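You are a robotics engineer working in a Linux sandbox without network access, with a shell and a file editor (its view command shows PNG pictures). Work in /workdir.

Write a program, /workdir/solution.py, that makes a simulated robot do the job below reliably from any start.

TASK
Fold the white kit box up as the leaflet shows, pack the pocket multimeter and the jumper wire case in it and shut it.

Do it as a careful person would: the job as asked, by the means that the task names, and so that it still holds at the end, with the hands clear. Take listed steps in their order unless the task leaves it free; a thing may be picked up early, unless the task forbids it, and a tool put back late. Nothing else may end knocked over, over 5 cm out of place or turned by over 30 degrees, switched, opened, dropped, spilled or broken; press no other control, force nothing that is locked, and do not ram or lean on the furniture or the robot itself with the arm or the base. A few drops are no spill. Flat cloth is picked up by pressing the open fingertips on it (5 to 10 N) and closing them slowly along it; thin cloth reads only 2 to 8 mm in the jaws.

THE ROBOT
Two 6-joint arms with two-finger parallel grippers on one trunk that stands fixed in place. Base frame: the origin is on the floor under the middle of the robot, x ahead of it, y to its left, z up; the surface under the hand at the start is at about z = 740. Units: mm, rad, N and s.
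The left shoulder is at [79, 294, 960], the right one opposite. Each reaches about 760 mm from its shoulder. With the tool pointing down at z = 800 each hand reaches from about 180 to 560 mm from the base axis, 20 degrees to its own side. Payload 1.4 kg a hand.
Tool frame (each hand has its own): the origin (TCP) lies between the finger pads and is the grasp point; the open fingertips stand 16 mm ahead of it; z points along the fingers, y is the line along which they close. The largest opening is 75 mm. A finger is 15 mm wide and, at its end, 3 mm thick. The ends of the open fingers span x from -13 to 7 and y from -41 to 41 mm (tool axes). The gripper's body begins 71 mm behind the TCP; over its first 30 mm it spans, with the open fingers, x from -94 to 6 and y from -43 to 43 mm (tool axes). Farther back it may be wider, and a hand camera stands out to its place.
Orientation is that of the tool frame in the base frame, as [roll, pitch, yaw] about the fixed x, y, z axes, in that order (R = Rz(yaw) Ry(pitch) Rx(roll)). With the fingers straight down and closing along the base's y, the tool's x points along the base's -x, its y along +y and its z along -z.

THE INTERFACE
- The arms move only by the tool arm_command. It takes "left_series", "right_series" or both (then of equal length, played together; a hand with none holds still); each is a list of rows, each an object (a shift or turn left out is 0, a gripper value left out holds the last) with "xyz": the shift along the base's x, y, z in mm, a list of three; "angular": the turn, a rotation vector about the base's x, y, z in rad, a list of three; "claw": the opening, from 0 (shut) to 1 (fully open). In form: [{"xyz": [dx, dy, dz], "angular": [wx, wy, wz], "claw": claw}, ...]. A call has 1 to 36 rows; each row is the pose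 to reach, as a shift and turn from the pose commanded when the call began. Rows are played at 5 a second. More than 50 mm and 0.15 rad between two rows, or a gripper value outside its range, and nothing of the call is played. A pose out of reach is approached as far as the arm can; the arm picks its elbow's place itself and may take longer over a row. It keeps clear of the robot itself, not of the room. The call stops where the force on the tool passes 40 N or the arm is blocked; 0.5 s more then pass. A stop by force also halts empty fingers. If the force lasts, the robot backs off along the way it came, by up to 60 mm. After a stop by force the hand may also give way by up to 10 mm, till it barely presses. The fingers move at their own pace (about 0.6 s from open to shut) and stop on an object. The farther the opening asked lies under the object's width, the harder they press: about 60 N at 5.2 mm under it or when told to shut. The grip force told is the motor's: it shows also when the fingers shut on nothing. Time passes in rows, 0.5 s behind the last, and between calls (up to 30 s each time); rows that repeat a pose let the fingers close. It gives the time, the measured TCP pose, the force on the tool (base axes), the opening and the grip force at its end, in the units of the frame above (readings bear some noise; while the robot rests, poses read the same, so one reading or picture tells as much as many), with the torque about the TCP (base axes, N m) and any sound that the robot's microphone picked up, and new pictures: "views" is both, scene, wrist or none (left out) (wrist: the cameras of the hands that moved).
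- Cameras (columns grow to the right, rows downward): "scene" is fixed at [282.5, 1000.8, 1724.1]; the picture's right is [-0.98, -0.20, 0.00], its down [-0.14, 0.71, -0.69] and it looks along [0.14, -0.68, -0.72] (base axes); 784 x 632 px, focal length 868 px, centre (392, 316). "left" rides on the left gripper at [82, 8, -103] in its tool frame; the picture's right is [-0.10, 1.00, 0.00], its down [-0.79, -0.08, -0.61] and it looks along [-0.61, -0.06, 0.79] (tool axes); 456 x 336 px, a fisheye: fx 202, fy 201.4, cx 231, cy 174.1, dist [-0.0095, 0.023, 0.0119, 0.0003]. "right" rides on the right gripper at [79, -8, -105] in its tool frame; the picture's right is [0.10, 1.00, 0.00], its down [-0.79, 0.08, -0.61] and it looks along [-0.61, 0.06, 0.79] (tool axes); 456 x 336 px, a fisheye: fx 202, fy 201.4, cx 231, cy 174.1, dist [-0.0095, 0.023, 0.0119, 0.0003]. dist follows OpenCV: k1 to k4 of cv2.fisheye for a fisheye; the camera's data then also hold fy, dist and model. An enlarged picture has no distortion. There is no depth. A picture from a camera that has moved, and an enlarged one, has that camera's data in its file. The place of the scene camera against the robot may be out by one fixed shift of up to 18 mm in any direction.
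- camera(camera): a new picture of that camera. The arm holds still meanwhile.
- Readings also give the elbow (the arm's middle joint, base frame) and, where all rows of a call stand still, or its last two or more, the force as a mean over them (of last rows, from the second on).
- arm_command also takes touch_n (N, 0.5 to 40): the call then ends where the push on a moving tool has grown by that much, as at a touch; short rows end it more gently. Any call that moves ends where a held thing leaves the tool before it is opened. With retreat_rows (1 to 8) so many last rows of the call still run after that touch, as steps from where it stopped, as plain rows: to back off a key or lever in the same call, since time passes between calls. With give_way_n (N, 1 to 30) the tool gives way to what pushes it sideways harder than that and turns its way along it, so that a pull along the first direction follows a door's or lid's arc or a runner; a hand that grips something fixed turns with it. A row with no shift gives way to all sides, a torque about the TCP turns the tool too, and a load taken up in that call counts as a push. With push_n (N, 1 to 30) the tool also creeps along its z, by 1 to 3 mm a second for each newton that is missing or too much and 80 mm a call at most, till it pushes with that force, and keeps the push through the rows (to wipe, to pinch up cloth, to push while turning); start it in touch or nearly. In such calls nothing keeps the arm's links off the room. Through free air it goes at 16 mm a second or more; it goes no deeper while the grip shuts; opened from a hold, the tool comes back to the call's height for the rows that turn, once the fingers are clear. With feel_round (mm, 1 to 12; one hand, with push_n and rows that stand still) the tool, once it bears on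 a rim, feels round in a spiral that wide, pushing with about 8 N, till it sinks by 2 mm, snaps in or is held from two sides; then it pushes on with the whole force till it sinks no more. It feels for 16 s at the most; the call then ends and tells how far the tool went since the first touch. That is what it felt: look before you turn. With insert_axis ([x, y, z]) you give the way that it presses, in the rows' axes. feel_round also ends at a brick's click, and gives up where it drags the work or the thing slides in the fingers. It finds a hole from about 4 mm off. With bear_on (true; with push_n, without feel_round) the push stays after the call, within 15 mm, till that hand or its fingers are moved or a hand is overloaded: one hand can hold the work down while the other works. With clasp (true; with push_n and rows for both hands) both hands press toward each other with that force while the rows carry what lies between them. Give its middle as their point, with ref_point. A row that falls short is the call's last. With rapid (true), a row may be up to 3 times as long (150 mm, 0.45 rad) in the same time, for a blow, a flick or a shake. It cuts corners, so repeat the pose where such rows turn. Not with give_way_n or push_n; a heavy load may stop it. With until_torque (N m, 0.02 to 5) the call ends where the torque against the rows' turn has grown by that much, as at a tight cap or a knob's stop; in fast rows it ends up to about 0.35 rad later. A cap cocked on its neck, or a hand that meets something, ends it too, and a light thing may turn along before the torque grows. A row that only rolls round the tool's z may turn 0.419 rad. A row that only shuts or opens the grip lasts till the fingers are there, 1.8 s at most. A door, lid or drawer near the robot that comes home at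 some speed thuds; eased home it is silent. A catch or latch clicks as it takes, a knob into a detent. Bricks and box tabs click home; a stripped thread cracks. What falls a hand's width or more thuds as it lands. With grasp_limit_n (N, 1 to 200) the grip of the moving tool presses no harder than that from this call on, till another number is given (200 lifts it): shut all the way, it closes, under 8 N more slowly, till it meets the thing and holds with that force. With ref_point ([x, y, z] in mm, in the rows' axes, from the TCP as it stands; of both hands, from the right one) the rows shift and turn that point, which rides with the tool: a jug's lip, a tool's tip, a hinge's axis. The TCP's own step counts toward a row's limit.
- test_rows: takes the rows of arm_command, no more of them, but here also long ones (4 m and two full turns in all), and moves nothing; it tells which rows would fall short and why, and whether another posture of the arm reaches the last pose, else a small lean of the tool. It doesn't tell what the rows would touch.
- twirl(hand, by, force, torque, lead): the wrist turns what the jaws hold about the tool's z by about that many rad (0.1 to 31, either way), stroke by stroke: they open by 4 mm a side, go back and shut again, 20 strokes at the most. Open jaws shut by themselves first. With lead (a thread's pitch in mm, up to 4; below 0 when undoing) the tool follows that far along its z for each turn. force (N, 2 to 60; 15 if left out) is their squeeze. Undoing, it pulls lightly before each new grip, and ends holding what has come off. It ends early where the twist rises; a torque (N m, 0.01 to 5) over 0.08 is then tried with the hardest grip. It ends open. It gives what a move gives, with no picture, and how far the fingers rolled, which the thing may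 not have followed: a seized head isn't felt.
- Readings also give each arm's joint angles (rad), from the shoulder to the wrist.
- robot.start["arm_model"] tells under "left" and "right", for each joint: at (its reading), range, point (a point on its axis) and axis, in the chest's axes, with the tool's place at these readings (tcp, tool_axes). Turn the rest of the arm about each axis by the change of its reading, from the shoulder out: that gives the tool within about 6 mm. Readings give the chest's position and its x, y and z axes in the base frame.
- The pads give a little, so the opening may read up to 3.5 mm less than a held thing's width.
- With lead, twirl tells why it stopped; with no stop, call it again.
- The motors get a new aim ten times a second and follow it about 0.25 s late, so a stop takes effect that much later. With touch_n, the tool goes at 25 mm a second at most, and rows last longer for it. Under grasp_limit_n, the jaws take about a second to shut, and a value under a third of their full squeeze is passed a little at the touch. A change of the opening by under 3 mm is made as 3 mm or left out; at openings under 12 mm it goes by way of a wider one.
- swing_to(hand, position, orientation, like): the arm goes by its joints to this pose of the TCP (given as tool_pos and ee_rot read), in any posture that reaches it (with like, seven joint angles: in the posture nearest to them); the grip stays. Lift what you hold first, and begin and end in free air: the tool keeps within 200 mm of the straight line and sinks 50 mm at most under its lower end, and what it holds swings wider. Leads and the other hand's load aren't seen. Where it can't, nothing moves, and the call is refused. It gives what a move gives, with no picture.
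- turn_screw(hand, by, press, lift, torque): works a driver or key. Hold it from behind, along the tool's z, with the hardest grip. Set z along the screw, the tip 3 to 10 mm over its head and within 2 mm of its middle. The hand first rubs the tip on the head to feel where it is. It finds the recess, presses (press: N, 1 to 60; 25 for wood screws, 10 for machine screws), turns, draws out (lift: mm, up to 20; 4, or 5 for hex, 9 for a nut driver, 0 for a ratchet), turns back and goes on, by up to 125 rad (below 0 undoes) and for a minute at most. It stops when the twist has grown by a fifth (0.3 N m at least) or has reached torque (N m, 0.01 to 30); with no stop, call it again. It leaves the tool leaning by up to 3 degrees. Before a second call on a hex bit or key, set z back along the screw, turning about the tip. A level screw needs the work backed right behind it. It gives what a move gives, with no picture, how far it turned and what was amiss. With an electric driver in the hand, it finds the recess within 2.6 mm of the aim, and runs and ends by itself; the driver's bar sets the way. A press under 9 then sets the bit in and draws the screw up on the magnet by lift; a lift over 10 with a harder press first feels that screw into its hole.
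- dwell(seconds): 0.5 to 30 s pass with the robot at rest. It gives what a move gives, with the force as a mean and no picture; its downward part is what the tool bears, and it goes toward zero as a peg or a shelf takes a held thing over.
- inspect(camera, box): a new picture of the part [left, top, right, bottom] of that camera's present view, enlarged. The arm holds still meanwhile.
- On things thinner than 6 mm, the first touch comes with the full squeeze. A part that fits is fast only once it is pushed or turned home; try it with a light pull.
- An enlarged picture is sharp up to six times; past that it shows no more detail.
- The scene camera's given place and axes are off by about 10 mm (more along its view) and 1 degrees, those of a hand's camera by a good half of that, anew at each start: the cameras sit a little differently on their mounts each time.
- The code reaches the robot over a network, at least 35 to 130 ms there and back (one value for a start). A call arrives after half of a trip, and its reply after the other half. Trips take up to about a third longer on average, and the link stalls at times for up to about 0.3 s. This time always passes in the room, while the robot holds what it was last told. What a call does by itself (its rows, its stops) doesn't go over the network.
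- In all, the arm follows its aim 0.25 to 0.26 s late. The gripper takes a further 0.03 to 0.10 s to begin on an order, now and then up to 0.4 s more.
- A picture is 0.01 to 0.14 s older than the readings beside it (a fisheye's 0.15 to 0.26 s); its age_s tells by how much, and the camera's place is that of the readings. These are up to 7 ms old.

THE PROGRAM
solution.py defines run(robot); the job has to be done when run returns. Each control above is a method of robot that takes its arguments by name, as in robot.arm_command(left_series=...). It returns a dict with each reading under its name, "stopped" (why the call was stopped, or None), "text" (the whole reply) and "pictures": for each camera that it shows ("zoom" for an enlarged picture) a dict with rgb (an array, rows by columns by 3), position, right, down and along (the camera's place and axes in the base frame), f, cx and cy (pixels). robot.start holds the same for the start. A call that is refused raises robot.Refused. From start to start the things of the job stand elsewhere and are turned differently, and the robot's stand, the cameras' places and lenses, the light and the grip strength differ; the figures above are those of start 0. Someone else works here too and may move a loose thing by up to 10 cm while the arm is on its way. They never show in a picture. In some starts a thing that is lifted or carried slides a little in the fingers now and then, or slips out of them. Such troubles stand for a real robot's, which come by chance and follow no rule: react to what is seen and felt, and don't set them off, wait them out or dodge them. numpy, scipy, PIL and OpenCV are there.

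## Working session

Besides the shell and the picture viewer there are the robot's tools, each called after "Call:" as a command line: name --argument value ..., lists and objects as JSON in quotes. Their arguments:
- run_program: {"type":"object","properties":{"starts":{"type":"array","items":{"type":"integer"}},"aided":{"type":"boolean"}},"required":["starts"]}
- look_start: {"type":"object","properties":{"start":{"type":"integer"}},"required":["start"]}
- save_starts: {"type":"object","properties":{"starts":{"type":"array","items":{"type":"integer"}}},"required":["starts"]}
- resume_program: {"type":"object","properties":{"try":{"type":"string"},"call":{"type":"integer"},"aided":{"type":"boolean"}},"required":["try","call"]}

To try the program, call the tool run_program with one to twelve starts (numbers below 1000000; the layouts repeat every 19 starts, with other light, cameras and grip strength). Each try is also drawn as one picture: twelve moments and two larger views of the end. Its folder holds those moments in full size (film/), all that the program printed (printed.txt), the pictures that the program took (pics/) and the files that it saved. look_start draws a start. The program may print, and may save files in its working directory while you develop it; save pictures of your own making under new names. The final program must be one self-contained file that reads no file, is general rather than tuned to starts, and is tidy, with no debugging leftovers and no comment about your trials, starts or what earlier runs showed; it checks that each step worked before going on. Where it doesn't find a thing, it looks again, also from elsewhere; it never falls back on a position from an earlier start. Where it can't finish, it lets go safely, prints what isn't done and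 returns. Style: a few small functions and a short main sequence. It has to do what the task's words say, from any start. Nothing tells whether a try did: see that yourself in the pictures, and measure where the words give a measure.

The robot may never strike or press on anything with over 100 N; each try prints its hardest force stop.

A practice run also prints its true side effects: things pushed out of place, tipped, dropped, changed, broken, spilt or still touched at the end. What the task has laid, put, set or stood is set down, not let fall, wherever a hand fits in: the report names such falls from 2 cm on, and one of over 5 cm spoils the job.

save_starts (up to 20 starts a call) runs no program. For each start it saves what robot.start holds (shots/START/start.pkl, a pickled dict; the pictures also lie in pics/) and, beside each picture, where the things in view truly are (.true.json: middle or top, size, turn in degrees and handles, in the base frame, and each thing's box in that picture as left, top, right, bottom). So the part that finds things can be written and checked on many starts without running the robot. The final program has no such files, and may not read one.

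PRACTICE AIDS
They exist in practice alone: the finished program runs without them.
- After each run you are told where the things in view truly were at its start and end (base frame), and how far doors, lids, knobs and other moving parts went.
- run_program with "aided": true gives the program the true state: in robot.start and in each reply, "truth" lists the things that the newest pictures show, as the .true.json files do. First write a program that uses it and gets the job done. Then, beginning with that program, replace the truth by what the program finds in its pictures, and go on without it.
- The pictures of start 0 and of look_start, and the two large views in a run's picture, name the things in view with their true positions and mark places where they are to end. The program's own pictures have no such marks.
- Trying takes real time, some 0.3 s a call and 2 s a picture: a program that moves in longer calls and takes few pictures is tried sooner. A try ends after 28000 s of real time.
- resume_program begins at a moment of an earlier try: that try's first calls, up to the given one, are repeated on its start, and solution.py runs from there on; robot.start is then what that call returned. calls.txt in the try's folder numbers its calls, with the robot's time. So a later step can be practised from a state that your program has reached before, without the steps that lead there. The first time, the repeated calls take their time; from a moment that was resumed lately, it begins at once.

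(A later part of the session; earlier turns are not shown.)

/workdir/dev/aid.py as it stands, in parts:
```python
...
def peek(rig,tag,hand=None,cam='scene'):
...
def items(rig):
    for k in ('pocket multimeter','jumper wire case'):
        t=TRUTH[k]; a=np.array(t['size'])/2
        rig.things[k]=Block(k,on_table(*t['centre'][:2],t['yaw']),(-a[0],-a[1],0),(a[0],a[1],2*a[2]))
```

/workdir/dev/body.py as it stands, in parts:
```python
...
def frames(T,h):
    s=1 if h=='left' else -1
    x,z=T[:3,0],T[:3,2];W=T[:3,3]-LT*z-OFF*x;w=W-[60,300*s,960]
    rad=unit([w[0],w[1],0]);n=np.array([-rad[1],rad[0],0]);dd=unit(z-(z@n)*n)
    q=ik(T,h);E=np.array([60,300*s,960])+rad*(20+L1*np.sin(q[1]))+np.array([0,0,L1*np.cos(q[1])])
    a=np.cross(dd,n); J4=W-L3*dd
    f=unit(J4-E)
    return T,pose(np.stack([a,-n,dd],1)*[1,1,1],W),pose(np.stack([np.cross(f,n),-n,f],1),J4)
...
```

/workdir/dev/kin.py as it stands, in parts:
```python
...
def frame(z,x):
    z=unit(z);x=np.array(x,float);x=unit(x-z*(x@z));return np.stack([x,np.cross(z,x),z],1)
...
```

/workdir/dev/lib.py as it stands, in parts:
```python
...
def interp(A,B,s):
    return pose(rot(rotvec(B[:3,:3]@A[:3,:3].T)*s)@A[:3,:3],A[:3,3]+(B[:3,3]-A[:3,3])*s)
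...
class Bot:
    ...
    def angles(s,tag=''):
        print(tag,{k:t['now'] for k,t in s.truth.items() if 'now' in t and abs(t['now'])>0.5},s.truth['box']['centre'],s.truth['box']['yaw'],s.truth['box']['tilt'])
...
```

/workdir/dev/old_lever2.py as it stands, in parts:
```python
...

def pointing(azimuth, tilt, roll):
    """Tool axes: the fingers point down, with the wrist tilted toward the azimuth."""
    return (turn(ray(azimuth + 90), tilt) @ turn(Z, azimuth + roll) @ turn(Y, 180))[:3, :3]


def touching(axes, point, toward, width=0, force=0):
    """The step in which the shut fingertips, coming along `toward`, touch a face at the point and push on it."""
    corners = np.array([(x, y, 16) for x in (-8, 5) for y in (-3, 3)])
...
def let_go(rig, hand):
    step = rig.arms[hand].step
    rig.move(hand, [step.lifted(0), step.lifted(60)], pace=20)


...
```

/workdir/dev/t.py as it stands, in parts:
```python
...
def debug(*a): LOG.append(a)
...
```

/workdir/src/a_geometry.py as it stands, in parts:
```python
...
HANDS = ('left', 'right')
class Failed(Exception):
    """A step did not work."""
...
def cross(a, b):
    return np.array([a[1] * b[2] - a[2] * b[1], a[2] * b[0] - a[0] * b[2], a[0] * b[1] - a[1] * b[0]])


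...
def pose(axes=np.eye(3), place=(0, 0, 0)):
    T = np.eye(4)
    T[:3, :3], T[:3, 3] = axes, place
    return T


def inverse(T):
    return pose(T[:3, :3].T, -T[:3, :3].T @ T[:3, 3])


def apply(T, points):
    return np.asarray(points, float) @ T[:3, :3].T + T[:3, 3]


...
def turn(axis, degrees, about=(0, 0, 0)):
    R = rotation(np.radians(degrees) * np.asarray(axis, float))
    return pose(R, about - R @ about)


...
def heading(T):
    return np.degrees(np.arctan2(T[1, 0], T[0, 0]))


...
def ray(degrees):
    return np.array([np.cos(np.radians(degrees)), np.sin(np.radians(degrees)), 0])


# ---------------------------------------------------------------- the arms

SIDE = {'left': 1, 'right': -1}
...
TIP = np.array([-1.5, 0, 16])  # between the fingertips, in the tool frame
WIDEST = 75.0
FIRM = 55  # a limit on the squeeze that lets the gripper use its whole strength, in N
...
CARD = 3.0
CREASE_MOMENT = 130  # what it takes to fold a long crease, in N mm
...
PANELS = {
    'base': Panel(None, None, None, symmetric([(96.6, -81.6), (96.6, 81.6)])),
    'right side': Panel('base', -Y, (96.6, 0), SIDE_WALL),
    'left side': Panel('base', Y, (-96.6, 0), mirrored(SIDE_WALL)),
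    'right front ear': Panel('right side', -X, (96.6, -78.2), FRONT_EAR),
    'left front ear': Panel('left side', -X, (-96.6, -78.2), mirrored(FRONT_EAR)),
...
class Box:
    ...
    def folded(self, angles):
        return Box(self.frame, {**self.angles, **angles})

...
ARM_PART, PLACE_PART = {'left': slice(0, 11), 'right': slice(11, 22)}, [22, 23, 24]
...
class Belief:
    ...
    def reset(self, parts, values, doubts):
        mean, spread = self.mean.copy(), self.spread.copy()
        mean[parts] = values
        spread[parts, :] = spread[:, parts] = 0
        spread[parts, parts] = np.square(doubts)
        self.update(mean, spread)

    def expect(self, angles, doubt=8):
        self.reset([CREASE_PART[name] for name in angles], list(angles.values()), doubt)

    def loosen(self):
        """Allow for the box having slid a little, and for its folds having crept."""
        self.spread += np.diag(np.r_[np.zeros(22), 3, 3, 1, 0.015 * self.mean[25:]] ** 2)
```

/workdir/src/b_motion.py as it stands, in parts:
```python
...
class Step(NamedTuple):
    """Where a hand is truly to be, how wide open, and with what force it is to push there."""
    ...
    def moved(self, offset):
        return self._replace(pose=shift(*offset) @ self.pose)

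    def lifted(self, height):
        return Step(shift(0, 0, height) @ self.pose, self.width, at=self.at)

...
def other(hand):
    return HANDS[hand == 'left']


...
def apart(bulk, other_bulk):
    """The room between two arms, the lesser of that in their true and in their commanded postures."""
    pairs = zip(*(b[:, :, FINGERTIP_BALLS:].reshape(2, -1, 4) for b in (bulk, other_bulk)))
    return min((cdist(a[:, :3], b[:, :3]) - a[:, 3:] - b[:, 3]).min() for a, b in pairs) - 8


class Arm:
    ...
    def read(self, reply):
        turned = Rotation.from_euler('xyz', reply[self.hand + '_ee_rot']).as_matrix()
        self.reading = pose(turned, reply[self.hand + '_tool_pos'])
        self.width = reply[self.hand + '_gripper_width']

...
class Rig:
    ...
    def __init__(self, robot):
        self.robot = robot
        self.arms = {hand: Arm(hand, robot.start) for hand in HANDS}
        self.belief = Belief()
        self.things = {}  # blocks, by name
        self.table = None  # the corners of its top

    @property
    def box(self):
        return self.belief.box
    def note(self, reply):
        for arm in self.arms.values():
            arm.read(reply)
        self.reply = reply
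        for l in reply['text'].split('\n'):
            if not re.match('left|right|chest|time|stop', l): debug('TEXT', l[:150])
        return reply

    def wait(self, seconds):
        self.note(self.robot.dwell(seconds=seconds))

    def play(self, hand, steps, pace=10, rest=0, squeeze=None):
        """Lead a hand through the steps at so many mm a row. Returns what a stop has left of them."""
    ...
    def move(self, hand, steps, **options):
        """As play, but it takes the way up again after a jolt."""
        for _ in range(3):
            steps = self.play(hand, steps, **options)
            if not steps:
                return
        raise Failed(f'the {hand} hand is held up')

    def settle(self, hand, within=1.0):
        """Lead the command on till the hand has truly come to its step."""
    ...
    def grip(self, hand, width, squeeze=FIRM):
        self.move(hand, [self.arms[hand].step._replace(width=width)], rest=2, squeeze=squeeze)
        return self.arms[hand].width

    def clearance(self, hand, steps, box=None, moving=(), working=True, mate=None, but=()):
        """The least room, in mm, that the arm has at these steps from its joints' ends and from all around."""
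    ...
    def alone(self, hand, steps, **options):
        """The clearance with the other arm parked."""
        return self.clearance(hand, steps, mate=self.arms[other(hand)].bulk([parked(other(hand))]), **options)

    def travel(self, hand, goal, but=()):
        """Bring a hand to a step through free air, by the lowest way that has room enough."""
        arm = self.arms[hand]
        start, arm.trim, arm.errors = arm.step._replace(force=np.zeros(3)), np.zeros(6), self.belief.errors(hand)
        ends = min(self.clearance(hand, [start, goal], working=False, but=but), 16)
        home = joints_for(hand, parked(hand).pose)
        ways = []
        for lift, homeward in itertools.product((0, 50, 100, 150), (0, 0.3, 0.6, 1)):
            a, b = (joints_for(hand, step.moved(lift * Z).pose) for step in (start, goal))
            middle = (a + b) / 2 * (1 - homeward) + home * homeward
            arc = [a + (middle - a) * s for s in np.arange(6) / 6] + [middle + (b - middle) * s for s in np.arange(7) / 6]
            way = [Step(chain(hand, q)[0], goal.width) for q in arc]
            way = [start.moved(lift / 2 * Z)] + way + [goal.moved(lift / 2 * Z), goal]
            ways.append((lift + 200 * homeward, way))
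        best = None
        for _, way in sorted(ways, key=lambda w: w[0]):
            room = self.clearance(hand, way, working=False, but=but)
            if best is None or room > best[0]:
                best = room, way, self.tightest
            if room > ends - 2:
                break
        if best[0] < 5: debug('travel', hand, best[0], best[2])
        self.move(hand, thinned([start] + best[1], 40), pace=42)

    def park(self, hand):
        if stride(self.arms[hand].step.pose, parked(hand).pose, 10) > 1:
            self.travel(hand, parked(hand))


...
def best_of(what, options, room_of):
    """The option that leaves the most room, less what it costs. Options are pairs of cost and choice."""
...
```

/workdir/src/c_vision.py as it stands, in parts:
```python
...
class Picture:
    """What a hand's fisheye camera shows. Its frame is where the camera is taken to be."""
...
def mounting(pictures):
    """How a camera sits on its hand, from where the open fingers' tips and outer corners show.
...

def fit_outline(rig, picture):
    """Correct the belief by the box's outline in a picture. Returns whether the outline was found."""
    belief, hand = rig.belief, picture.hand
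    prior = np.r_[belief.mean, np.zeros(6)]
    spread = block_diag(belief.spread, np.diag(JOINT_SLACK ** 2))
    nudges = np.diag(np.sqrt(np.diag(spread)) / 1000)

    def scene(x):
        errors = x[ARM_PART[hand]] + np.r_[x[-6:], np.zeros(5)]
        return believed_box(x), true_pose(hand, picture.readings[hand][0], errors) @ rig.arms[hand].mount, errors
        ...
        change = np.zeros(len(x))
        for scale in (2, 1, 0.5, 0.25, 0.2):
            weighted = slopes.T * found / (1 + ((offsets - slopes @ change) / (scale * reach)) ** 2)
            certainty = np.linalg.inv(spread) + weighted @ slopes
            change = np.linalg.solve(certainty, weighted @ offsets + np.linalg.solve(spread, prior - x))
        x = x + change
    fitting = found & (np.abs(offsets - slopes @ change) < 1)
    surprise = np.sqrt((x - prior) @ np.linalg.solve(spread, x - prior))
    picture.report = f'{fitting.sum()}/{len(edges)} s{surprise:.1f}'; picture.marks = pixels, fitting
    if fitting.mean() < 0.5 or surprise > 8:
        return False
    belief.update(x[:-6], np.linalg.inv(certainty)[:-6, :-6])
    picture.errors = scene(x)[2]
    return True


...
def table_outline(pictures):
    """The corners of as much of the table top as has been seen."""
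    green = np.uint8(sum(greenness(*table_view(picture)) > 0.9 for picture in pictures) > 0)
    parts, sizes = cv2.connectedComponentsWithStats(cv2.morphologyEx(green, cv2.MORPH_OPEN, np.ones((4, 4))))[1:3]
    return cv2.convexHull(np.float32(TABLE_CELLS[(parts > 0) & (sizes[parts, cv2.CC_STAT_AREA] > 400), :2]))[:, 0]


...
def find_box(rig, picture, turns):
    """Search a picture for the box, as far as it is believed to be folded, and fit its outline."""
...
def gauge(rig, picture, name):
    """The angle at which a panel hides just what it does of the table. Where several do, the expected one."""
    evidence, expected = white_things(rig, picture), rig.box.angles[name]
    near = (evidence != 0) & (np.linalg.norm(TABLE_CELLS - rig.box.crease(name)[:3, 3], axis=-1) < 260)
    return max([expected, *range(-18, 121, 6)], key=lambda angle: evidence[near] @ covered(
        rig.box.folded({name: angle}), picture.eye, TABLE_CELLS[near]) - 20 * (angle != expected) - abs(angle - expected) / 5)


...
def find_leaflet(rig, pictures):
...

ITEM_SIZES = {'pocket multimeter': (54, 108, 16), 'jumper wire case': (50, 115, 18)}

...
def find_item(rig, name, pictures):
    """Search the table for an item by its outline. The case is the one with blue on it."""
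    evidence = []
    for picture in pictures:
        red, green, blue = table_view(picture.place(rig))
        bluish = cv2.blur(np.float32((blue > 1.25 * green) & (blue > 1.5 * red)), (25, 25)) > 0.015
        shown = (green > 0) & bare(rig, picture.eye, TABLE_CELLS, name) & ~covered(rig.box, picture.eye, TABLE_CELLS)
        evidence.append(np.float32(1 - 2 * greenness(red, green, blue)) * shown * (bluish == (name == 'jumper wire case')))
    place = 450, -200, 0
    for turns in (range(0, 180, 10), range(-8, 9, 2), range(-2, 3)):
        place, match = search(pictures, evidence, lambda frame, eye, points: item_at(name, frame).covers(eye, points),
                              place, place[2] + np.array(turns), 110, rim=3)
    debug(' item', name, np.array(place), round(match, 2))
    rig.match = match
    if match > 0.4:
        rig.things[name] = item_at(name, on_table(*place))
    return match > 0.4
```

```bash
cd /workdir; cat dev/s_back.py dev/s_flaps.py dev/s_shoehorn.py dev/x15.py go.sh at.sh; ls runs/075_start15 runs | head -100 | tr '\n' ' '; grep -h "^plan" runs/0[4-7]*/printed.txt | awk '{$NF="";$(NF-1)=""}1' | sort | uniq -c | sort -rn | head -40
```

```text
exec(open('/workdir/dev/aid.py').read())
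def run(robot):
    rig=start15(robot,'latched'); sim(rig,rs=89,ls=89,rfe=90,rbe=-42,lfe=90,lbe=-42,fw=90,iw=90,wt=90)
    if robot.__class__.__name__=='Fake': rig.box=Box(on_table(360,96,0),rig.box.angles)
    pass
    for e,k in (('left back ear','lbe'),('right back ear','rbe')):
        for _ in range(2):
            if rig.box.angles[e]<80: fold_ear(rig,'left',e); see(rig,'-->'); sim(rig,**{k:88})
    save(rig,'ears')
    for _ in range(3):
        if rig.box.angles['lid flap']<14: nip(rig,'lid flap',38.3,(-30,0,30),['left']); see(rig,'-->'); sim(rig,lfp=16)
    raise_lid(rig); see(rig,'==>'); sim(rig,bw=53,l=15,lfp=0)
    save(rig,'lid')
    if robot.__class__.__name__=='Fake':
        fold_wing(rig,'left lid wing'); fold_wing(rig,'right lid wing')
exec(open('/workdir/dev/aid.py').read())
HIDE+='rs ls lfe rfe fw wt iw rbe lbe'.split()
def run(robot):
    rig=start15(robot,'ears'); sim(rig,rs=89,ls=89,rfe=90,rbe=88,lfe=90,lbe=88,fw=90,iw=90,wt=90)
    if robot.__class__.__name__=='Fake': rig.box=Box(on_table(359,93,0),rig.box.angles)
    let_go(rig,'right'); rig.park('right')
    carry(rig,'right side',on_table(400,60,0),['left']); 
    if robot.__class__.__name__!='Fake': see(rig,'carried')
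    for e,k,al,peak in (('right lid wing','rlw',(50,65,80),158),('left lid wing','llw',(-50,-65,-80),158),('lid flap','lfp',(-30,0,30),170)):
        for _ in range(3):
            if rig.box.angles[e]<12: nip(rig,e,38.2,al,['left']); see(rig,'-->','left'); sim(rig,**{k:16})
        if rig.box.angles[e]<12: return
        bend(rig,e,38.2,al,['left'],peak=peak,force=6); see(rig,'==>','left'); sim(rig,**{k:94})
    save(rig,'flaps')
exec(open('/workdir/dev/aid.py').read())
HIDE+='rs ls lfe rfe fw wt iw rbe lbe'.split()
def run(robot):
    rig=start15(robot); sim(rig,rs=89,ls=89,rfe=90,rbe=88,lfe=90,lbe=88,fw=90,iw=90,wt=90,rlw=95,llw=95,lfp=27)
    if robot.__class__.__name__=='Fake': rig.box=Box(on_table(402,62,0),rig.box.angles)
    bend_flap(rig); see(rig,'flap','left'); sim(rig,lfp=76)
    raise_lid(rig); see(rig,'raised'); sim(rig,bw=23,l=0)
    rig.park('left'); let_go(rig,'right'); rig.park('right'); see(rig,'parked'); items(rig)
    pack(rig,'pocket multimeter',42); pack(rig,'jumper wire case',-42)
    rig.park('right'); see(rig,'packed')
    shut_lid(rig)
from lib import *
DQ={'left':np.radians([0.04,0.5,-0.45,0.28,-0.65,-5.03]),'right':np.radians([-1.16,2.22,-2.56,3.6,0.17,-3.37])}
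MODEL=pickle.load(open('/workdir/shots/15/start.pkl','rb'))['arm_model']
B=pose(rot([0,0,np.radians(4.7)]),[408,105,740])
def C(h,Tb):
    T=B@Tb; q=ik(T,h)
    assert margin(T,h)>0,(h,q)
    return fk(MODEL[h],q-DQ[h])@inv(fk(MODEL[h],q))@T
def true(b,h,tip=(0,0,16)):
    T=b.at(h);q=ik(T,h)
    return app(inv(B)@fk(MODEL[h],q+DQ[h])@inv(fk(MODEL[h],q))@T,tip)
def d(a): return np.radians(a)
K=np.array([70,70,70,10,10,10.])
def jac(h,q):
    T=fk(MODEL[h],q)
    return np.array([np.r_[(fk(MODEL[h],q+e)[:3,3]-T[:3,3])/1e3,rotvec(fk(MODEL[h],q+e)[:3,:3]@T[:3,:3].T)]/1e-5 for e in np.eye(6)*1e-5])
def CF(h,Tb,F,tip=(0,0,16)):
    T=B@Tb;q=ik(T,h);assert margin(T,h)>0,(h,q)
    F=B[:3,:3]@np.array(F,float)
    dq=jac(h,q)@np.r_[F,np.cross(T[:3,:3]@np.array(tip)/1e3,F)]/K
    return fk(MODEL[h],q-DQ[h]+dq)@inv(fk(MODEL[h],q))@T
#!/bin/bash
d=$(ls -d /workdir/runs/* | tail -1); echo $d; grep -v "^  \(press\|eased\|rocked\|again\)" $d/printed.txt | cut -c1-${2:-190} | head -${1:-60}; grep -B1 -A0 dwell $d/calls.txt | tail -0
#!/bin/bash
# at.sh TIME : the calls of the last run near that time
d=$(ls -d /workdir/runs/* | tail -1); echo $d; awk -v t=$1 '$2>t-0.35 && $2<t+0.35 && $4!="camera"' $d/calls.txt
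runs: 002_start0 003_start15 004_start14 005_start15 006_start15 007_start15 008_start15 009_start15 010_start15 011_start15 012_start15 013_start15 014_start15 015_start15 016_start15 017_start15 018_start15 019_start15 020_start15 021_start15 022_start15 023_start15 024_start15 025_start15 026_start15 027_start15 028_start15 029_start15 030_start15 031_start15 032_start15 033_start15 034_start15 035_start15 036_start15 037_start15 038_start15 039_start15 040_start15 041_start15 042_start15 043_start15 044_start15 045_start15 046_start15 047_start15 048_start15 049_start15 050_start15 051_start15 052_start15 053_start15 054_start15 055_start15 056_start15 057_start15 058_start15 059_start15 060_start15 061_start15 062_start15 063_start15 064_start15 065_start15 066_start15 067_start15 068_start15 069_start15 070_start15 071_start15 072_start15 073_start15 074_start15 075_start15 076_start0 076_start1 076_start2 076_start3 076_start4 076_start5 076_start6 076_start7 076_start8 076_start9  runs/075_start15: calls.txt film film.png pics printed.txt solution.py      14 plan raise the right lid wing left 65 0 -1  
      7 plan raise the lid flap left 0 0 -1  
      7 plan raise the left lid wing left -65 0 -1  
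      7 plan bend the right lid wing left 65 0 -1  
      6 plan raise the left lid wing left -80 0 1  
      5 plan roll the wall over right 0 0 1  
      5 plan bend the left lid wing left -65 0 -1  
      4 plan move the box left 0 35 -1  
      4 plan bend the right side left 0 0 -1  
      3 plan press the wall home z[0.0, -0.0, -1.0] x[-0.57, 0.82, -0.0]  
      3 plan move the box left -35 0 -1  
      3 plan bend the left side left 0 0 1  
      2 plan shut the lid z[0.0, 0.0, -1.0] x[-1.0, -0.01, -0.0]  
      2 plan raise the wall top right 15 -12 1 26.0 right  
      2 plan raise the lid left lid wing left -60 -38 1  
      2 plan raise the lid flap left 0 0 -1 37.0 right  
      2 plan raise the lid flap left 0 0 -1 27.9 right  
      2 plan prop the inner wall z[-0.0, -0.82, -0.57] x[-1.0, 0.0, 0.0]  
      2 plan pack the pocket multimeter 1 30 0 19.6  
      2 plan pack the jumper wire case -1 0 180  
      2 plan move the box left 0 0 -1  
      2 plan hold the box z[0.0, 0.71, -0.71] x[-1.0, 0.0, -0.0]  
      2 plan hold the box z[-0.0, 0.71, -0.71] x[-1.0, -0.0, -0.0]  
      2 plan hold the box z[-0.0, 0.57, -0.82] x[-0.82, -0.48, -0.33] 5.0  
      2 plan fold the right front ear right -22.0 75.0 1 85 0  
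      2 plan fold the left back ear left -27.0 90.0 -1 55 150  
      2 plan fold the left back ear left -27.0 75.0 -1 40 150  
      1 plan steady the box right 0 0 1 43.6 right  
      1 plan shut the lid -90 25 z[-0.0, 0.5, -0.87] x[-1.0, -0.01, -0.0] 29.7  
      1 plan roll the wall over right 0 0 1 22.4 right  
      1 plan roll the wall over right 0 -12 1 27.5 right  
      1 plan roll the wall over right 0 -12 1 26.3 right  
      1 plan raise the wall top right 15 -12 1 20.6 right  
      1 plan raise the wall top right 15 -12 1 20.4 right  
      1 plan raise the right lid wing left 80 0 -1  
      1 plan raise the lid left 0 0 -1  
      1 plan raise the lid flap left 0 0 -1 36.9 right  
      1 plan raise the lid flap left 0 0 -1 27.8 right  
      1 plan raise the left lid wing left -80 0 -1  
      1 plan raise the front wall right 15 0 1  
```

```bash
cd /workdir; for k in "'wall top'" "fold_ear(rig,'right'" "bend(rig,.*side" "press_home" "bend(rig,e"; do f=$(grep -l "$k" runs/0[3-7]*/solution.py | tail -1); echo "== $k $f"; grep "$k" $f | cut -c1-260; done; f=$(grep -l "press_home" runs/0[3-7]*/solution.py | tail -1); cut -c1-230 $(dirname $f)/printed.txt | tail -32
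```

```text
== 'wall top' runs/046_start15/solution.py
        if rig.box.angles['wall top']+rig.box.angles['inner wall']>14: break
        ok=nip(rig,'wall top',50.5,(-15,0,15),['right']); see(rig,f'--> {ok}'); sim(rig,wt=10,iw=10)
== fold_ear(rig,'right' runs/046_start15/solution.py
            fold_ear(rig,'right',name); see(rig,'-->'); sim(rig,**{SHORT(name):55+33*k})
== bend(rig,.*side 
== press_home runs/053_start15/solution.py
    press_home(rig); let_go(rig,'left'); see(rig,'==>')
== bend(rig,e runs/071_start15/solution.py
        bend(rig,e,38.2,al,['left'],peak=peak,force=8); see(rig,'==>','left'); sim(rig,**{k:94})
[647.1] start 361,94,-0.2 rs=88 ls=88 rfe=90 lfe=90 rbe=-43 lbe=-40 fw=91 wt=59 iw=121
[649.4] loose 361,94,-0.2 rs=88 ls=88 rfe=90 lfe=90 rbe=-43 lbe=-40 fw=90 wt=57 iw=120| r [ -7.2 -59.9 7.3][ -7.4 -99.7 7.6] e[-0.7 -0.7 -2.1][-0.5 0.3 -0.2] w39.8 F[ 0 -1 -1]
plan press the wall home z[0.0, -0.0, -1.0] x[-0.57, 0.82, -0.0] 28.1 arm
[655.1] above 361,94,-0.2 rs=88 ls=88 rfe=90 lfe=90 rbe=-43 lbe=-40 fw=90 wt=57 iw=120| r [-45.6 -69.6 63.2][-45.6 -69.6 63.2] e[3.1 1. 2.2][ 0.2 -0.1 -0.1] w0.0 F[ 0 -1 2]
[658.6] press 361,94,-0.2 rs=88 ls=88 rfe=90 lfe=90 rbe=-43 lbe=-40 fw=90 wt=70 iw=108| r [-52.7 -76.2 46.5][-52.7 -76.2 46.5] e[-3.8 -5.4 -6.5][-1.4 0.7 -0.2] w0.0 F[ 1 0 24]
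[660.1] push 361,94,-0.2 rs=88 ls=88 rfe=90 lfe=90 rbe=-43 lbe=-40 fw=90 wt=70 iw=109| l [-51. -61.8 1. ][-51.1 -71.3 14.1] e[-1.1 0.5 -3.4][ 0.8 -0.4 0.1] w16.2 F[-1 2 19]
[661.8] push 361,94,-0.2 rs=89 ls=89 rfe=90 lfe=90 rbe=-43 lbe=-40 fw=90 wt=78 iw=102| l [-50.6 -61. 0.9][-50.7 -72.3 16.8] e[-0.9 0.5 -2.2][ 0.4 -0.2 0. ] w19.5 F[ 0 3 21]
[663.5] push 361,94,-0.2 rs=89 ls=89 rfe=90 lfe=90 rbe=-43 lbe=-40 fw=90 wt=79 iw=101| l [-50.6 -59.6 0.7][-50.6 -72.6 19.3] e[-0.7 1. -1.2][-0.1 0.2 0.1] w22.6 F[ 0 3 21]
TEXT heard: click, click
[664.7] press 361,94,-0.2 rs=89 ls=89 rfe=90 lfe=90 rbe=-43 lbe=-40 fw=90 wt=80 iw=100| r [-54.6 -78.6 39.8][-54.6 -78.6 39.8] e[ -5.6 -7.7 -13.1][-2. 1.5 -0.2] w0.0 F[ 0 0 29]
[669.8] ==> 361,93,-0.1 rs=89 ls=89 rfe=90 lfe=90 rbe=-43 lbe=-40 fw=90 wt=79 iw=100
CHECKPOINT rolled
```

```bash
cd /workdir; python - <<'E'
s=open('src/a_geometry.py').read()
s=s.replace('''# ---------------------------------------------------------------- the arms
''','''def pointing(azimuth, tilt, roll):
    """Tool axes: the fingers point down, with the wrist tilted toward the azimuth."""
    return (turn(ray(azimuth + 90), tilt) @ turn(Z, azimuth + roll) @ turn(Y, 180))[:3, :3]


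# ---------------------------------------------------------------- the arms
''')
open('src/a_geometry.py','w').write(s)

s=open('src/b_motion.py').read()
s=s.replace('''        self.table = None  # the corners of its top
''','''        self.table = None  # the corners of its top
        self.worker = 'left'  # the hand that last came to the box
        self.clicks = 0
''')
s=s.replace('''        self.reply = reply
''','''        self.clicks += ''.join(re.findall('heard.*', reply['text'])).count('click')
        debug_reply(self, reply)
''')
s=s.replace('''        for l in reply['text'].split('\\n'):
            if not re.match('left|right|chest|time|stop', l): debug('TEXT', l[:150])
''','')
s=s.replace('''    def travel(self, hand, goal, but=()):
        """Bring a hand to a step through free air, by the lowest way that has room enough."""
        arm = self.arms[hand]
''','''    def let_go(self, hand):
        """If a hand is pressing on something, lift it off."""
        step = self.arms[hand].step
        if step.force.any():
            self.move(hand, [step.lifted(0), step.lifted(60)], pace=20)

    def travel(self, hand, goal, but=()):
        """Bring a hand to a step through free air, by the lowest way that has room enough."""
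        self.let_go(hand)
        arm = self.arms[hand]
''')
s=s.replace("arm.step._replace(force=np.zeros(3)), np.zeros(6), self.belief","arm.step, np.zeros(6), self.belief")
open('src/b_motion.py','w').write(s)

s=open('src/c_vision.py').read()
s=s.replace('''def fit_outline(rig, picture):
    """Correct the belief by the box's outline in a picture. Returns whether the outline was found."""''','''def fit_outline(rig, picture, least=0.5):
    """Correct the belief by the box's outline in a picture. Returns whether at least this share of it was found."""''')
s=s.replace('''    picture.report = f'{fitting.sum()}/{len(edges)} s{surprise:.1f}'; picture.marks = pixels, fitting
    if fitting.mean() < 0.5 or''','''    debug_fit(picture, pixels, fitting, surprise)
    if fitting.mean() < least or''')
s=s.replace("    rig.match = match\n","")
s+='''

SURVEY_VIEWS = (  # the hand, its place and its pointing
    ('left', (330, 330, 960), (0, 0, 0)), ('left', (370, 100, 970), (180, 20, 180)), ('left', (330, -20, 950), (0, 0, 0)),
    ('left', (330, 120, 900), (0, 0, -90)), ('left', (330, 200, 880), (0, 0, 70)),
    ('right', (330, 50, 880), (0, 0, -30)), ('right', (330, 0, 900), (0, 0, 90)), ('right', (330, -50, 950), (0, 0, 0)),
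    ('right', (420, -220, 980), (180, 25, 180)), ('right', (330, -300, 960), (0, 0, 0)))


def survey(rig):
    """Learn how the cameras and the arms stand, and where the blank, the table, the leaflet and the items are."""
    for offset in ((0, 0, 0), (-30, 45, 20), (-30, -45, 20)):
        pictures = []
        rig.belief.reset(PLACE_PART, (380, 100, 0), 100)
        for hand, place, way in SURVEY_VIEWS:
            rig.park(other(hand))
            rig.travel(hand, Step(pose(pointing(*way), np.add(place, offset)), WIDEST))
            pictures.append(Picture(rig, hand))
        for hand, arm in rig.arms.items():
            arm.mount = mounting([picture for picture in pictures if picture.hand == hand])
        if any(arm.mount is None for arm in rig.arms.values()):
            continue
        if not any(find_box(rig, picture, np.arange(-48, 49, 6)) for picture in pictures):
            continue
        for picture in pictures:
            fit_outline(rig, picture)
        rig.table = table_outline([picture.place(rig) for picture in pictures[:3] + pictures[-3:]])
        if find_leaflet(rig, pictures[:3]) and all([find_item(rig, name, pictures[-3:]) for name in ITEM_SIZES]):
            return
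    raise Failed('not all the things could be found')


def vantage(rig, hand, target, distance):
    """Bring a hand's camera to where it sees the target past the fingers, and take a picture."""
    options = []
    for azimuth, tilt, share in itertools.product((90, 125, 160, 55), (0, 15, 30), (1, 0.8)):
        axes = pointing(heading(rig.box.frame) + SIDE[hand] * azimuth, tilt, 180)
        sight = np.array([80, 0, -104]) + distance * share * np.array([-0.21, 0, 0.98])
        options.append((abs(azimuth - 90) / 10 + tilt / 5 + 20 * (1 - share), Step(pose(axes, target - axes @ sight), WIDEST)))
    rig.travel(hand, best_of('look', options, lambda step: rig.clearance(hand, [step], working=False)))
    return Picture(rig, hand)


def overview(rig, names=()):
    """Look at the box from above, find it anew, and read the angles of the named creases."""
    middle = 0.7 * np.mean([np.mean(PANELS[name].outline, 0)[1] for name in names] or [60])
    for hand in (rig.worker, other(rig.worker)):
        picture = vantage(rig, hand, apply(rig.box.frame, (0, middle, 0)), 330)
        rig.belief.loosen()
        if fit_outline(rig, picture, 0.75) or find_box(rig, picture, np.arange(-30, 31, 6)):
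            rig.belief.expect({name: gauge(rig, picture, name) for name in names}, 5)
            if fit_outline(rig, picture):
                return
        rig.park(hand)
    raise Failed('the box is not to be seen')


def look(rig, hand):
    """Correct the belief, and this hand's aim, by a picture from where the hand stands."""
    picture = Picture(rig, hand)
    rig.belief.loosen()
    if not fit_outline(rig, picture):
        raise Failed('the box is not where it was')
    rig.arms[hand].errors = picture.errors
    debug_look(rig, picture)
'''
s=s.replace("ITEM_SIZES = {'pocket multimeter': (54, 108, 16), 'jumper wire case': (50, 115, 18)}","ITEM_SIZES = {'jumper wire case': (50, 115, 18), 'pocket multimeter': (54, 108, 16)}")
open('src/c_vision.py','w').write(s)
E
cat > src/d_folding.py <<'E'


# ---------------------------------------------------------------- folding

class Grasp(NamedTuple):
    """A way to come at a panel: with which hand, where along its crease, slanted how far and which way round."""
    hand: str
    along: float
    skew: float
    flip: int

    def step(self, crease, point, lean, width, finger=0, force=np.zeros(3)):
        """The fingers parallel to a panel folded by lean, with a fingertip (1 inner, -1 outer, 0 both) at the point."""
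        out, slant = ray(lean), ray(self.skew)
        z = -out * slant[0] + Z * slant[1]
        x = self.flip * (out * slant[1] + Z * slant[0])
        axes = np.array([x, cross(z, x), z]).T
        corner = np.interp(x @ out, (-0.1, 0.1), (5, -8)) if abs(self.skew) < 45 else TIP[0]
        tip = np.array([corner, finger * width / 2 * (axes[:, 1] @ ray(lean + 90)), TIP[2]])
        return Step(crease @ pose(axes, point + self.along * Z - axes @ tip), width, force, tip)

    def astride(self, crease, angle, radius, width, force=np.zeros(3)):
        return self.step(crease, radius * ray(angle), angle, width, force=force)


def grasps(hands, alongs, skews, cheap_skew=8):
    middle = np.mean(alongs)
    return [(skew / cheap_skew + abs(along - middle) / 30, Grasp(hand, along, sign * skew, -sign))
            for hand in hands for along in alongs for skew in skews for sign in (1, -1)]


def approach(rig, hand, steps, choice):
    """Go to the first of the steps, look at the box from there, and work the steps out anew."""
    rig.worker = hand
    rig.travel(hand, steps(choice)[0][0])
    look(rig, hand)
    return steps(choice)


def touching(axes, point, toward, width=0, force=0):
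    """The step in which the shut fingertips, coming along `toward`, touch a face at the point and push on it."""
    corners = np.array([(x, y, 16) for x in (-8, 5) for y in (-3, 3)])
    reach = corners @ axes.T @ toward
    tip = corners[reach > reach.max() - 1].mean(0)
    return Step(pose(axes, point - axes @ tip), width, force * toward, tip)


def holds(rig, hand, force=18):
    """Ways for a hand to press the base down, leaning out of the other hand's way."""
    away = heading(rig.box.frame) + 90 * SIDE[hand]
    return [((45 - tilt) / 5 + abs(swing) / 15 + abs(abs(roll) - 90) / 15 + abs(x) / 30 + abs(y - 50) / 30,
             touching(pointing(away + swing, tilt, roll), apply(rig.box.frame, (x, y, CARD)), -Z, force=force))
            for swing in (0, -30, 30) for tilt in (45, 35, 25) for roll in (90, -90, 55, -55, 125, -125)
            for x in (0, -45, 45) for y in ((50,) if hand == 'left' else (-25, 0, 25, 50))]


def hold(rig, hand, work, box=None):
    """A hand presses the base down where it leaves room for the other hand's steps."""
    arm, mate = rig.arms[hand], rig.arms[other(hand)].bulk(work)
    if arm.step.force.any() and rig.clearance(hand, [arm.step], box, mate=mate) > 4:
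        return
    step = best_of('hold the box', holds(rig, hand), lambda s: min(
        rig.clearance(hand, [s], box, mate=mate), rig.alone(hand, [s, s.lifted(60)])))
    if rig.clearance(hand, [step, step.lifted(60)]) < 20:
        rig.park(other(hand))
    rig.travel(hand, step.lifted(60))
    rig.move(hand, [step.lifted(10)], pace=20, squeeze=FIRM)
    rig.move(hand, [step.lifted(-4)], pace=4)
    rig.move(hand, [step], pace=16)


def make_room(rig, hand, work, held):
    """The other hand holds the box down during this hand's work, or else stays out of the way."""
    if held:
        hold(rig, other(hand), work)
    else:
        rig.park(other(hand))


class Edge(NamedTuple):
    """A panel's free edge: how far it lies from the crease, where along it and by which hands it may be taken."""
    depth: float
    alongs: tuple
    hands: tuple


EDGES = {'right side': Edge(47, (-40, 0, 40), HANDS), 'left side': Edge(47, (-40, 0, 40), HANDS),
         'wall top': Edge(50.5, (-15, 0, 15), ('right',)), 'lid flap': Edge(38.3, (-30, 0, 30), ('left',)),
         'right lid wing': Edge(38.2, (50, 65, 80), ('left',)), 'left lid wing': Edge(38.2, (-50, -65, -80), ('left',))}


def nip(rig, name, gap=6, force=24):
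    """Raise a flat panel's edge off the table: one finger pins the card inside the crease, the other lifts the edge.

    A first small lift leaves the edge a little up, so that the next ones get a good hold of it."""
    depth, alongs, hands = EDGES[name]
    width = min(depth + gap + 20, WIDEST - 1)
    pin, level = np.array([depth + gap - width, CARD / 2, 0]), 90 - np.degrees(CARD / width)

    def steps(grasp):
        crease = rig.box.crease(name)
        down = grasp.step(crease, pin, level - 1, width, 1)
        pressed = down._replace(force=-force * Z, at=down.at * (1, 0.65, 1))
        rocked = [grasp.step(crease, pin, level + lean, width - gap * min(lean + 1, 3) / 3 - lean / 4, 1, -force * Z)
                  for lean in (0, 2, 5, 14, 23)]
        return [down.lifted(50), down.lifted(8), down.lifted(-5), pressed], rocked

    def lift(rocking):
        rig.move(hand, [pressing._replace(width=min(arm.width + 3, width))], pace=14)
        shut = [step._replace(width=0) for step in rocking]
        rig.play(hand, shut[:3], pace=4, squeeze=12)
        if arm.width > depth - 12:
            rig.play(hand, shut[3:], pace=12, rest=10)
        held = arm.width > depth - 12
        peek(rig, ' rocked', hand)
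        rig.play(hand, [arm.step._replace(width=min(arm.width + 10, WIDEST))], rest=1)
        return held

    grasp = best_of('raise the ' + name, grasps(hands, alongs, (0, 12, 24), 2),
                    lambda g: rig.alone(g.hand, sum(steps(g), [])[::2]))
    hand, arm = grasp.hand, rig.arms[grasp.hand]
    if rig.clearance(hand, sum(steps(grasp), [])) < 15:
        rig.park(other(hand))
    (above, near, landing, pressing), rocked = approach(rig, hand, steps, grasp)
    rig.move(hand, [above, near], pace=20, rest=1, squeeze=FIRM)
    rig.settle(hand)
    rig.move(hand, [landing], pace=4)
    raised = 26 if all(lift(rocked[:count]) for count in (4, 5, 5, 5)) else 8
    rig.move(hand, [arm.step.lifted(0), arm.step.lifted(45)], pace=20)
    rig.belief.expect({name: raised / 2, 'inner wall': raised / 2} if name == 'wall top' else {name: raised})


def pinching(grasp, crease, depth, now, lean=84):
    """Steps that take a raised edge between the jaws: the outer pad carries it up while they close."""
    bite = min(depth * ray(now)[1] - 2, 15)
    ready = grasp.step(crease, depth * ray(now) - bite * ray(lean) + 9 * X, lean, 56, -1)
    closing, inward = [], -crease[:3, 0]
    for width in (32, 20, 11, 3):
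        angle = max(now, lean - np.degrees(np.arctan2(width - 3, bite)))
        step = grasp.step(crease, depth * ray(angle) - bite * ray(lean) - ray(lean + 90), lean, width, -1)
        closing.append(step._replace(width=0, force=(2 * inward - 2 * Z) * (width > 11)))
    return [ready.back(55), ready.back(8), ready, ready.moved(11 * inward)._replace(force=2 * inward)], closing, depth - bite


def grip_card(rig, hand):
    if not 1 < rig.grip(hand, 0) < 7:
        raise Failed('the jaws missed the card')


def release(rig, hand, leaving):
    rig.move(hand, leaving[:1], rest=2)
    rig.move(hand, leaving[1:], pace=20)


def pinch(rig, hand, opened, closing):
    rig.move(hand, opened[:2], pace=20)
    rig.move(hand, opened[2:3], pace=4)
    rig.settle(hand, 1.5)
    rig.move(hand, opened[3:], pace=6)
    rig.move(hand, closing[:1], pace=50, rest=7, squeeze=14)
    rig.move(hand, closing[1:], pace=4)
    rig.arms[hand].trim *= 0
    grip_card(rig, hand)
    peek(rig, ' pinched', hand)


def swinging(grasp, crease, start, end, radius, moment=0):
    return [grasp.astride(crease, angle, radius, 0, moment / radius * crease[:3, :3] @ ray(angle + 90))
            for angle in np.linspace(start, end, 2 + int(abs(end - start) / 10))]


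def bend(rig, name, peak, force):
    """Take a raised panel between the jaws and crease it far enough over that it springs back to about upright."""
    depth, alongs, hands = EDGES[name]
    held = len(hands) == 1
    moment, radius = CREASE_MOMENT * held, depth - 11

    def steps(grasp):
        crease = rig.box.crease(name)

        def pressing(angle, lean, width, push):
            total = moment / radius * ray(angle + 90) * (angle > 120) - push * ray(84)
            return grasp.step(crease, radius * ray(angle) + CARD / 2 * ray(angle - 90), lean, width, -1, crease[:3, :3] @ total)

        opened, closing, bitten = pinching(grasp, crease, depth, rig.box.angles[name])
        lean = min(108, 90 + np.degrees((radius * ray(peak)[1] - 2) / 22))
        down = [pressing(141, 118, 12, force - 8), pressing((141 + peak) / 2, lean + 6, 19, force - 4),
                pressing(peak, lean, 22, force)]
        back = [pressing(140, 108, 26, 0), pressing(115, 100, 30, 0), pressing(80, 92, 34, 0)]
        return opened, closing, swinging(grasp, crease, 85, 124, bitten, moment), down, back + [back[-1].back(50)]

    grasp = best_of('bend the ' + name, grasps(hands, alongs, (0, 15, 25, 35)),
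                    lambda g: rig.alone(g.hand, sum(steps(g), [])[::2], moving=[name]))
    hand = grasp.hand
    make_room(rig, hand, sum(steps(grasp)[:4], [])[::2], held)
    opened, closing, over, down, back = approach(rig, hand, steps, grasp)
    rig.belief.expect({name: 45})
    pinch(rig, hand, opened, closing)
    rig.move(hand, over, pace=20)
    rig.settle(hand, 4)
    rig.move(hand, down[:1], pace=8)
    rig.settle(hand, 3)
    rig.move(hand, down[1:], pace=10)
    rig.wait(7)
    peek(rig, 'peak', hand)
    rig.arms[hand].trim *= 0
    rig.move(hand, back, pace=14)
    rig.belief.expect({name: 0.59 * peak, **{ear: -15 for ear, panel in PANELS.items() if panel.parent == name}})


def bend_flap(rig, name, peak=129):
    """Crease the flap so that it rests short of square, to spring against the front wall and hold the lid shut."""
    depth, alongs, (hand,) = EDGES[name]

    def steps(grasp):
        crease = rig.box.crease(name)
        opened, closing, radius = pinching(grasp, crease, depth, rig.box.angles[name])
        back = swinging(grasp, crease, peak, 0.62 * peak, radius)
        loose = back[-1]._replace(width=30)
        return opened, closing, swinging(grasp, crease, 85, peak, radius), back, [loose, loose.back(50)]

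    grasp = best_of('bend the flap', grasps([hand], alongs, (0, 15, 25)),
                    lambda g: rig.alone(hand, sum(steps(g), [])[::2], moving=[name]))
    hold(rig, other(hand), sum(steps(grasp)[:3], []))
    opened, closing, over, back, leaving = approach(rig, hand, steps, grasp)
    rig.belief.expect({name: 45})
    pinch(rig, hand, opened, closing)
    rig.move(hand, over, pace=20)
    rig.settle(hand, 3)
    rig.wait(7)
    peek(rig, 'peak', hand)
    rig.arms[hand].trim *= 0
    rig.move(hand, back, pace=20)
    release(rig, hand, leaving)
    rig.belief.expect({name: 0.59 * peak})


def fold_ear(rig, name, radius=39):
    """Take an ear between the jaws from above, and roll it round its upright crease."""
    hand = 'right' if 'front' in name else 'left'
    side, up, holder = PANELS[name].parent, np.sign(rig.box.crease(name)[2, 2]), other(hand)
    stands = [rig.arms[holder].bulk([step]) for _, step in holds(rig, holder) if rig.alone(holder, [step]) > 6]

    def steps(choice):
        grasp, ahead, peak = choice
        crease, now = rig.box.crease(name), rig.box.angles[name]
        opened = grasp.step(crease, radius * ray(now), now + ahead, 44)
        back = swinging(grasp, crease, peak, 0.58 * peak, radius)
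        loose = back[-1]._replace(width=24)
        return [opened.back(35), opened], swinging(grasp, crease, now + ahead, peak, radius), back, [loose, loose.back(35)]

    def room(choice):
        work = sum(steps(choice), [])[::2]
        own, bulk = rig.alone(hand, work, moving=[side]), rig.arms[hand].bulk(work)
        return own if own < -2 else min(own, max([apart(bulk, stand) for stand in stands], default=-9))

    options = [(abs(slant) / 5 + ahead / 4 + (peak < 150) * 20 + (150 - peak) / 4,
                (Grasp(hand, 27 * up, -up * (90 + slant), flip), ahead, peak))
               for slant in (0, -8, -15, 8) for flip in (1, -1) for ahead in (0, 20, 40, 55) for peak in (150, 135, 120, 90)
               if peak > min(1.7 * rig.box.angles[name] + 10, 149)]
    choice = best_of('fold the ' + name, options, room)
    hold(rig, holder, sum(steps(choice), [])[::2])
    coming, over, back, leaving = approach(rig, hand, steps, choice)
    rig.move(hand, coming, pace=15)
    rig.move(hand, over[:1], pace=5, squeeze=FIRM)
    grip_card(rig, hand)
    rig.move(hand, over[1:], pace=25)
    rig.wait(6)
    peek(rig, 'peak', hand)
    rig.move(hand, back, pace=25)
    release(rig, hand, leaving)
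    rig.belief.expect({name: 0.585 * choice[2]}, 3)


def rolled(wall, top):
    """The front wall at one angle, and another shared by the two creases at that wall's top."""
    return {'front wall': wall, 'wall top': top / 2, 'inner wall': top / 2}


def rolled_by(box):
    return box.angles['wall top'] + box.angles['inner wall']


def raise_front(rig, name):
    """Take the inner wall by its edge and draw the front wall up against the ears."""
    def steps(grasp):
        box, crease = rig.box, rig.box.crease('wall top')
        edge = apply(inverse(crease) @ box.frames['inner wall'], (0, -179, CARD / 2))
        opened, closing, radius = pinching(grasp, crease, np.hypot(*edge[:2]), np.degrees(np.arctan2(edge[1], edge[0])))

        def at(wall, top, force):
            return grasp.astride(box.folded(rolled(wall, top)).crease('inner wall'), top / 2, radius - 3, 0, force)

        up = [at(wall, 82 - wall * 0.8, wall / 25 * box.frame[:3, :3] @ (0, ray(wall)[1], ray(wall)[0]))
              for wall in np.linspace(0, 88, 8)]
        loose = at(54, 14, 0 * Z)._replace(width=30)
        return opened, closing, up, [at(70, 14, 0 * Z), at(54, 14, 0 * Z)], [loose, loose.back(50)]

    grasp = best_of('raise the ' + name, grasps(['right'], (-15, 0, 15), (0, 15, 25)),
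                    lambda g: rig.alone('right', sum(steps(g), [])[::2], moving=[name]))
    hold(rig, 'left', sum(steps(grasp), [])[::2])
    opened, closing, up, back, leaving = approach(rig, 'right', steps, grasp)
    rig.belief.expect(rolled(5, 40))
    pinch(rig, 'right', opened, closing)
    rig.move('right', up, pace=12)
    rig.wait(6)
    peek(rig, 'peak', 'right')
    rig.move('right', back, pace=12)
    release(rig, 'right', leaving)
    rig.belief.expect(rolled(50, 24))


def roll_over(rig):
    """One finger rolls the inner wall over the ears, the other backs the front wall; then they squeeze both."""
    def steps(grasp):
        box, crease = rig.box, rig.box.crease('front wall')

        def at(inward, height, width, lean=90, push=(0, 0)):
            return grasp.step(crease, np.array([-inward, height, 0]), lean, width, 1, -crease[:3, :3] @ (*push, 0))

        def behind(wall, off, lean):
            inner = inverse(crease) @ box.folded({'front wall': wall}).frames['inner wall']
            outward, height, _ = apply(inner, (0, -163.3, CARD / 2 - off))
            return at(-outward, height, 56, lean)

        near = behind(box.angles['front wall'], 20, 75)
        over = [behind(box.angles['front wall'], 5, 75), behind(70, 3, 85), behind(90, 0, 90)]
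        over += [at(28, 63, 56, push=(1, 4)), at(30, 48, 56, push=(1, 6)), at(29, 36, 48, push=(0, 7))]
        down = [at(24, 26, 28, push=(0, 7)), at(16, 12, 19, push=(0, 5)), at(8, 8, 11, push=(0, 2))]
        return [near.back(60), near], over, [step._replace(width=0) for step in down]

    def room(grasp):
        way, shut = sum(steps(grasp), []), rig.box.folded(rolled(90, 180))
        mate = rig.arms['right'].bulk(way[-1:])
        return min(rig.alone('right', way[:-1], moving=['front wall']),
                   max(rig.clearance('left', [step], shut, mate=mate) for _, step in props(rig)[::5]))

    grasp = best_of('roll the wall over', grasps(['right'], (-45, 0, 45), (0, 12, 24), 3), room)
    hold(rig, 'left', sum(steps(grasp), []))
    coming, over, squeezing = approach(rig, 'right', steps, grasp)
    rig.belief.expect(rolled(55, 100), 15)
    rig.move('right', coming, pace=20)
    rig.move('right', over, pace=10)
    peek(rig, 'over', 'right')
    rig.move('right', squeezing[:1], pace=10, rest=3, squeeze=10)
    rig.move('right', squeezing[1:], pace=6, rest=6, squeeze=FIRM)
    rig.move('right', [squeezing[-1]._replace(force=-15 * Z)], pace=14)
    peek(rig, 'squeezed', 'right')
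    if not 6 < rig.arms['right'].width < 16:
        raise Failed('the inner wall did not come down')
    rig.belief.expect({'front wall': 90, 'wall top': 60, 'inner wall': 120}, 4)


def props(rig, opening=14):
    """Ways for the left hand to stand one fingertip on the base, with the other against the inner wall."""
    options = []
    for swing, tilt, roll, x in itertools.product((0, -20, 20), (45, 55, 35), (90, -90), (0, -45, 45)):
        axes = pointing(heading(rig.box.frame) + 90 + swing, tilt, roll)
        corners = np.array([(a, b * (opening / 2 + 3), 16) for a in (-8, 5) for b in (-1, 1)])
        local = corners @ axes.T @ rig.box.frame[:3, :3]
        lowest = corners[np.argsort(local[:, 2])[:2]].mean(0)
        place = apply(rig.box.frame, (x, -73.3 - local[:, 1].min(), CARD - local[:, 2].min()))
        options.append((abs(swing) / 5 + abs(tilt - 45) / 3, Step(pose(axes, place), opening, -20 * Z, lowest)))
    return options


def prop(rig):
    """The left hand takes the inner wall over from the right one, and holds the base down beside it."""
    inward = rig.box.frame[:3, 1]

    def steps(number):
        step = props(rig)[number][1]
        return ([step.lifted(25).moved(50 * inward), step.lifted(6).moved(12 * inward)],
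                [step.lifted(4)._replace(force=-3 * inward), step._replace(force=-3 * inward - 3 * Z)],
                [step._replace(force=-3 * inward + step.force)])

    number = best_of('prop the inner wall', [(cost, k) for k, (cost, _) in enumerate(props(rig))],
                     lambda k: rig.clearance('left', sum(steps(k), [])[::2]))
    coming, against, pressing = approach(rig, 'left', steps, number)
    rig.move('left', coming, pace=15)
    rig.move('left', against, pace=4)
    rig.move('left', pressing, pace=16)
    peek(rig, 'propped', 'left')


def press_home(rig):
    """Press on the front wall's top, and spread the left fingers against the inner wall, till its tabs click."""
    def steps(choice):
        x, azimuth, tilt, roll = choice
        axes = pointing(heading(rig.box.frame) + azimuth, tilt, roll - azimuth)
        step = Step(pose(axes, apply(rig.box.frame, (x, -75, 53)) - axes @ TIP), 0, -28 * Z)
        return [step.lifted(30), step.lifted(8)], [step]

    loose = rig.arms['right'].step.lifted(0)._replace(width=40)
    rig.move('right', [loose], rest=2, squeeze=FIRM)
    rig.move('right', [loose.lifted(75)], pace=20)
    options = [(tilt / 3 + abs(x) / 30 + abs(abs(roll) - 90) / 10, (x, azimuth, tilt, roll))
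               for tilt, azimuth in ((0, 0), (15, -45), (15, -135), (25, 180), (25, 0))
               for roll in (90, -90, 55, -55, 125, -125) for x in (0, -45, 45)]
    choice = best_of('press the wall home', options, lambda c: rig.clearance('right', sum(steps(c), [])[::2]))
    coming, (step,) = approach(rig, 'right', steps, choice)
    rig.move('right', coming, pace=10)
    rig.settle('right', 1.5)
    rig.move('right', [step._replace(force=-3 * Z)], pace=4)
    rig.move('right', [step._replace(force=-22 * Z)], pace=14)
    peek(rig, 'press', 'right')
    for width, force in ((18, 22), (22, 22), (26, 22), (26, 30), (30, 30)):
        if not rig.clicks:
            rig.move('right', [step._replace(force=-force * Z)], pace=14)
            rig.move('left', [rig.arms['left'].step._replace(width=width)], rest=3)
            peek(rig, 'push', 'left')
    rig.let_go('right')
    rig.move('left', [rig.arms['left'].step._replace(width=14)], rest=2)
    rig.move('left', [rig.arms['left'].step.lifted(0), rig.arms['left'].step.back(60)], pace=20)


def lock_front(rig, name):
    rig.clicks = 0
    roll_over(rig)
    prop(rig)
    press_home(rig)
    rig.belief.expect({name: 89, 'wall top': 78, 'inner wall': 101} if rig.clicks else rolled(60, 105), 5)


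def raise_lid(rig, name):
    """Take the lid by a wing and draw the back wall up against the ears."""
    def steps(choice):
        box, (wing, grasp) = rig.box, choice

        def at(wall, lid, force=0):
            raised = box.folded({name: wall, 'lid': lid})
            return grasp.astride(raised.crease(wing), box.angles[wing], 25, 0, force * raised.frames['lid'][:3, 2])

        up = [at(wall, wall / 12, wall / 90) for wall in np.linspace(box.angles[name], 64, 9)]
        opened, loose = up[0]._replace(width=40), at(38, 0)._replace(width=30)
        return [opened.back(50), opened], up, [at(50, 0), at(38, 0)], [loose, loose.back(45)]

    options = [(abs(skew - 35) / 8, (wing, Grasp('left', side * along, side * skew, flip)))
               for wing, side in (('right lid wing', 1), ('left lid wing', -1))
               for along in (40, 60) for skew in (30, 38, 46) for flip in (1, -1)]
    choice = best_of('raise the lid', options, lambda c: rig.alone('left', sum(steps(c), [])[::2], moving=[name]))
    hold(rig, 'right', steps(choice)[1], rig.box.folded({name: 70, 'lid': 6}))
    coming, up, back, leaving = approach(rig, 'left', steps, choice)
    rig.move('left', coming, pace=12)
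    grip_card(rig, 'left')
    rig.move('left', up, pace=20)
    rig.wait(6)
    peek(rig, 'peak', 'left')
    rig.move('left', back, pace=20)
    release(rig, 'left', leaving)
    rig.belief.expect({name: 24, 'lid': 0}, 5)
E
```

```text
(no output)
```

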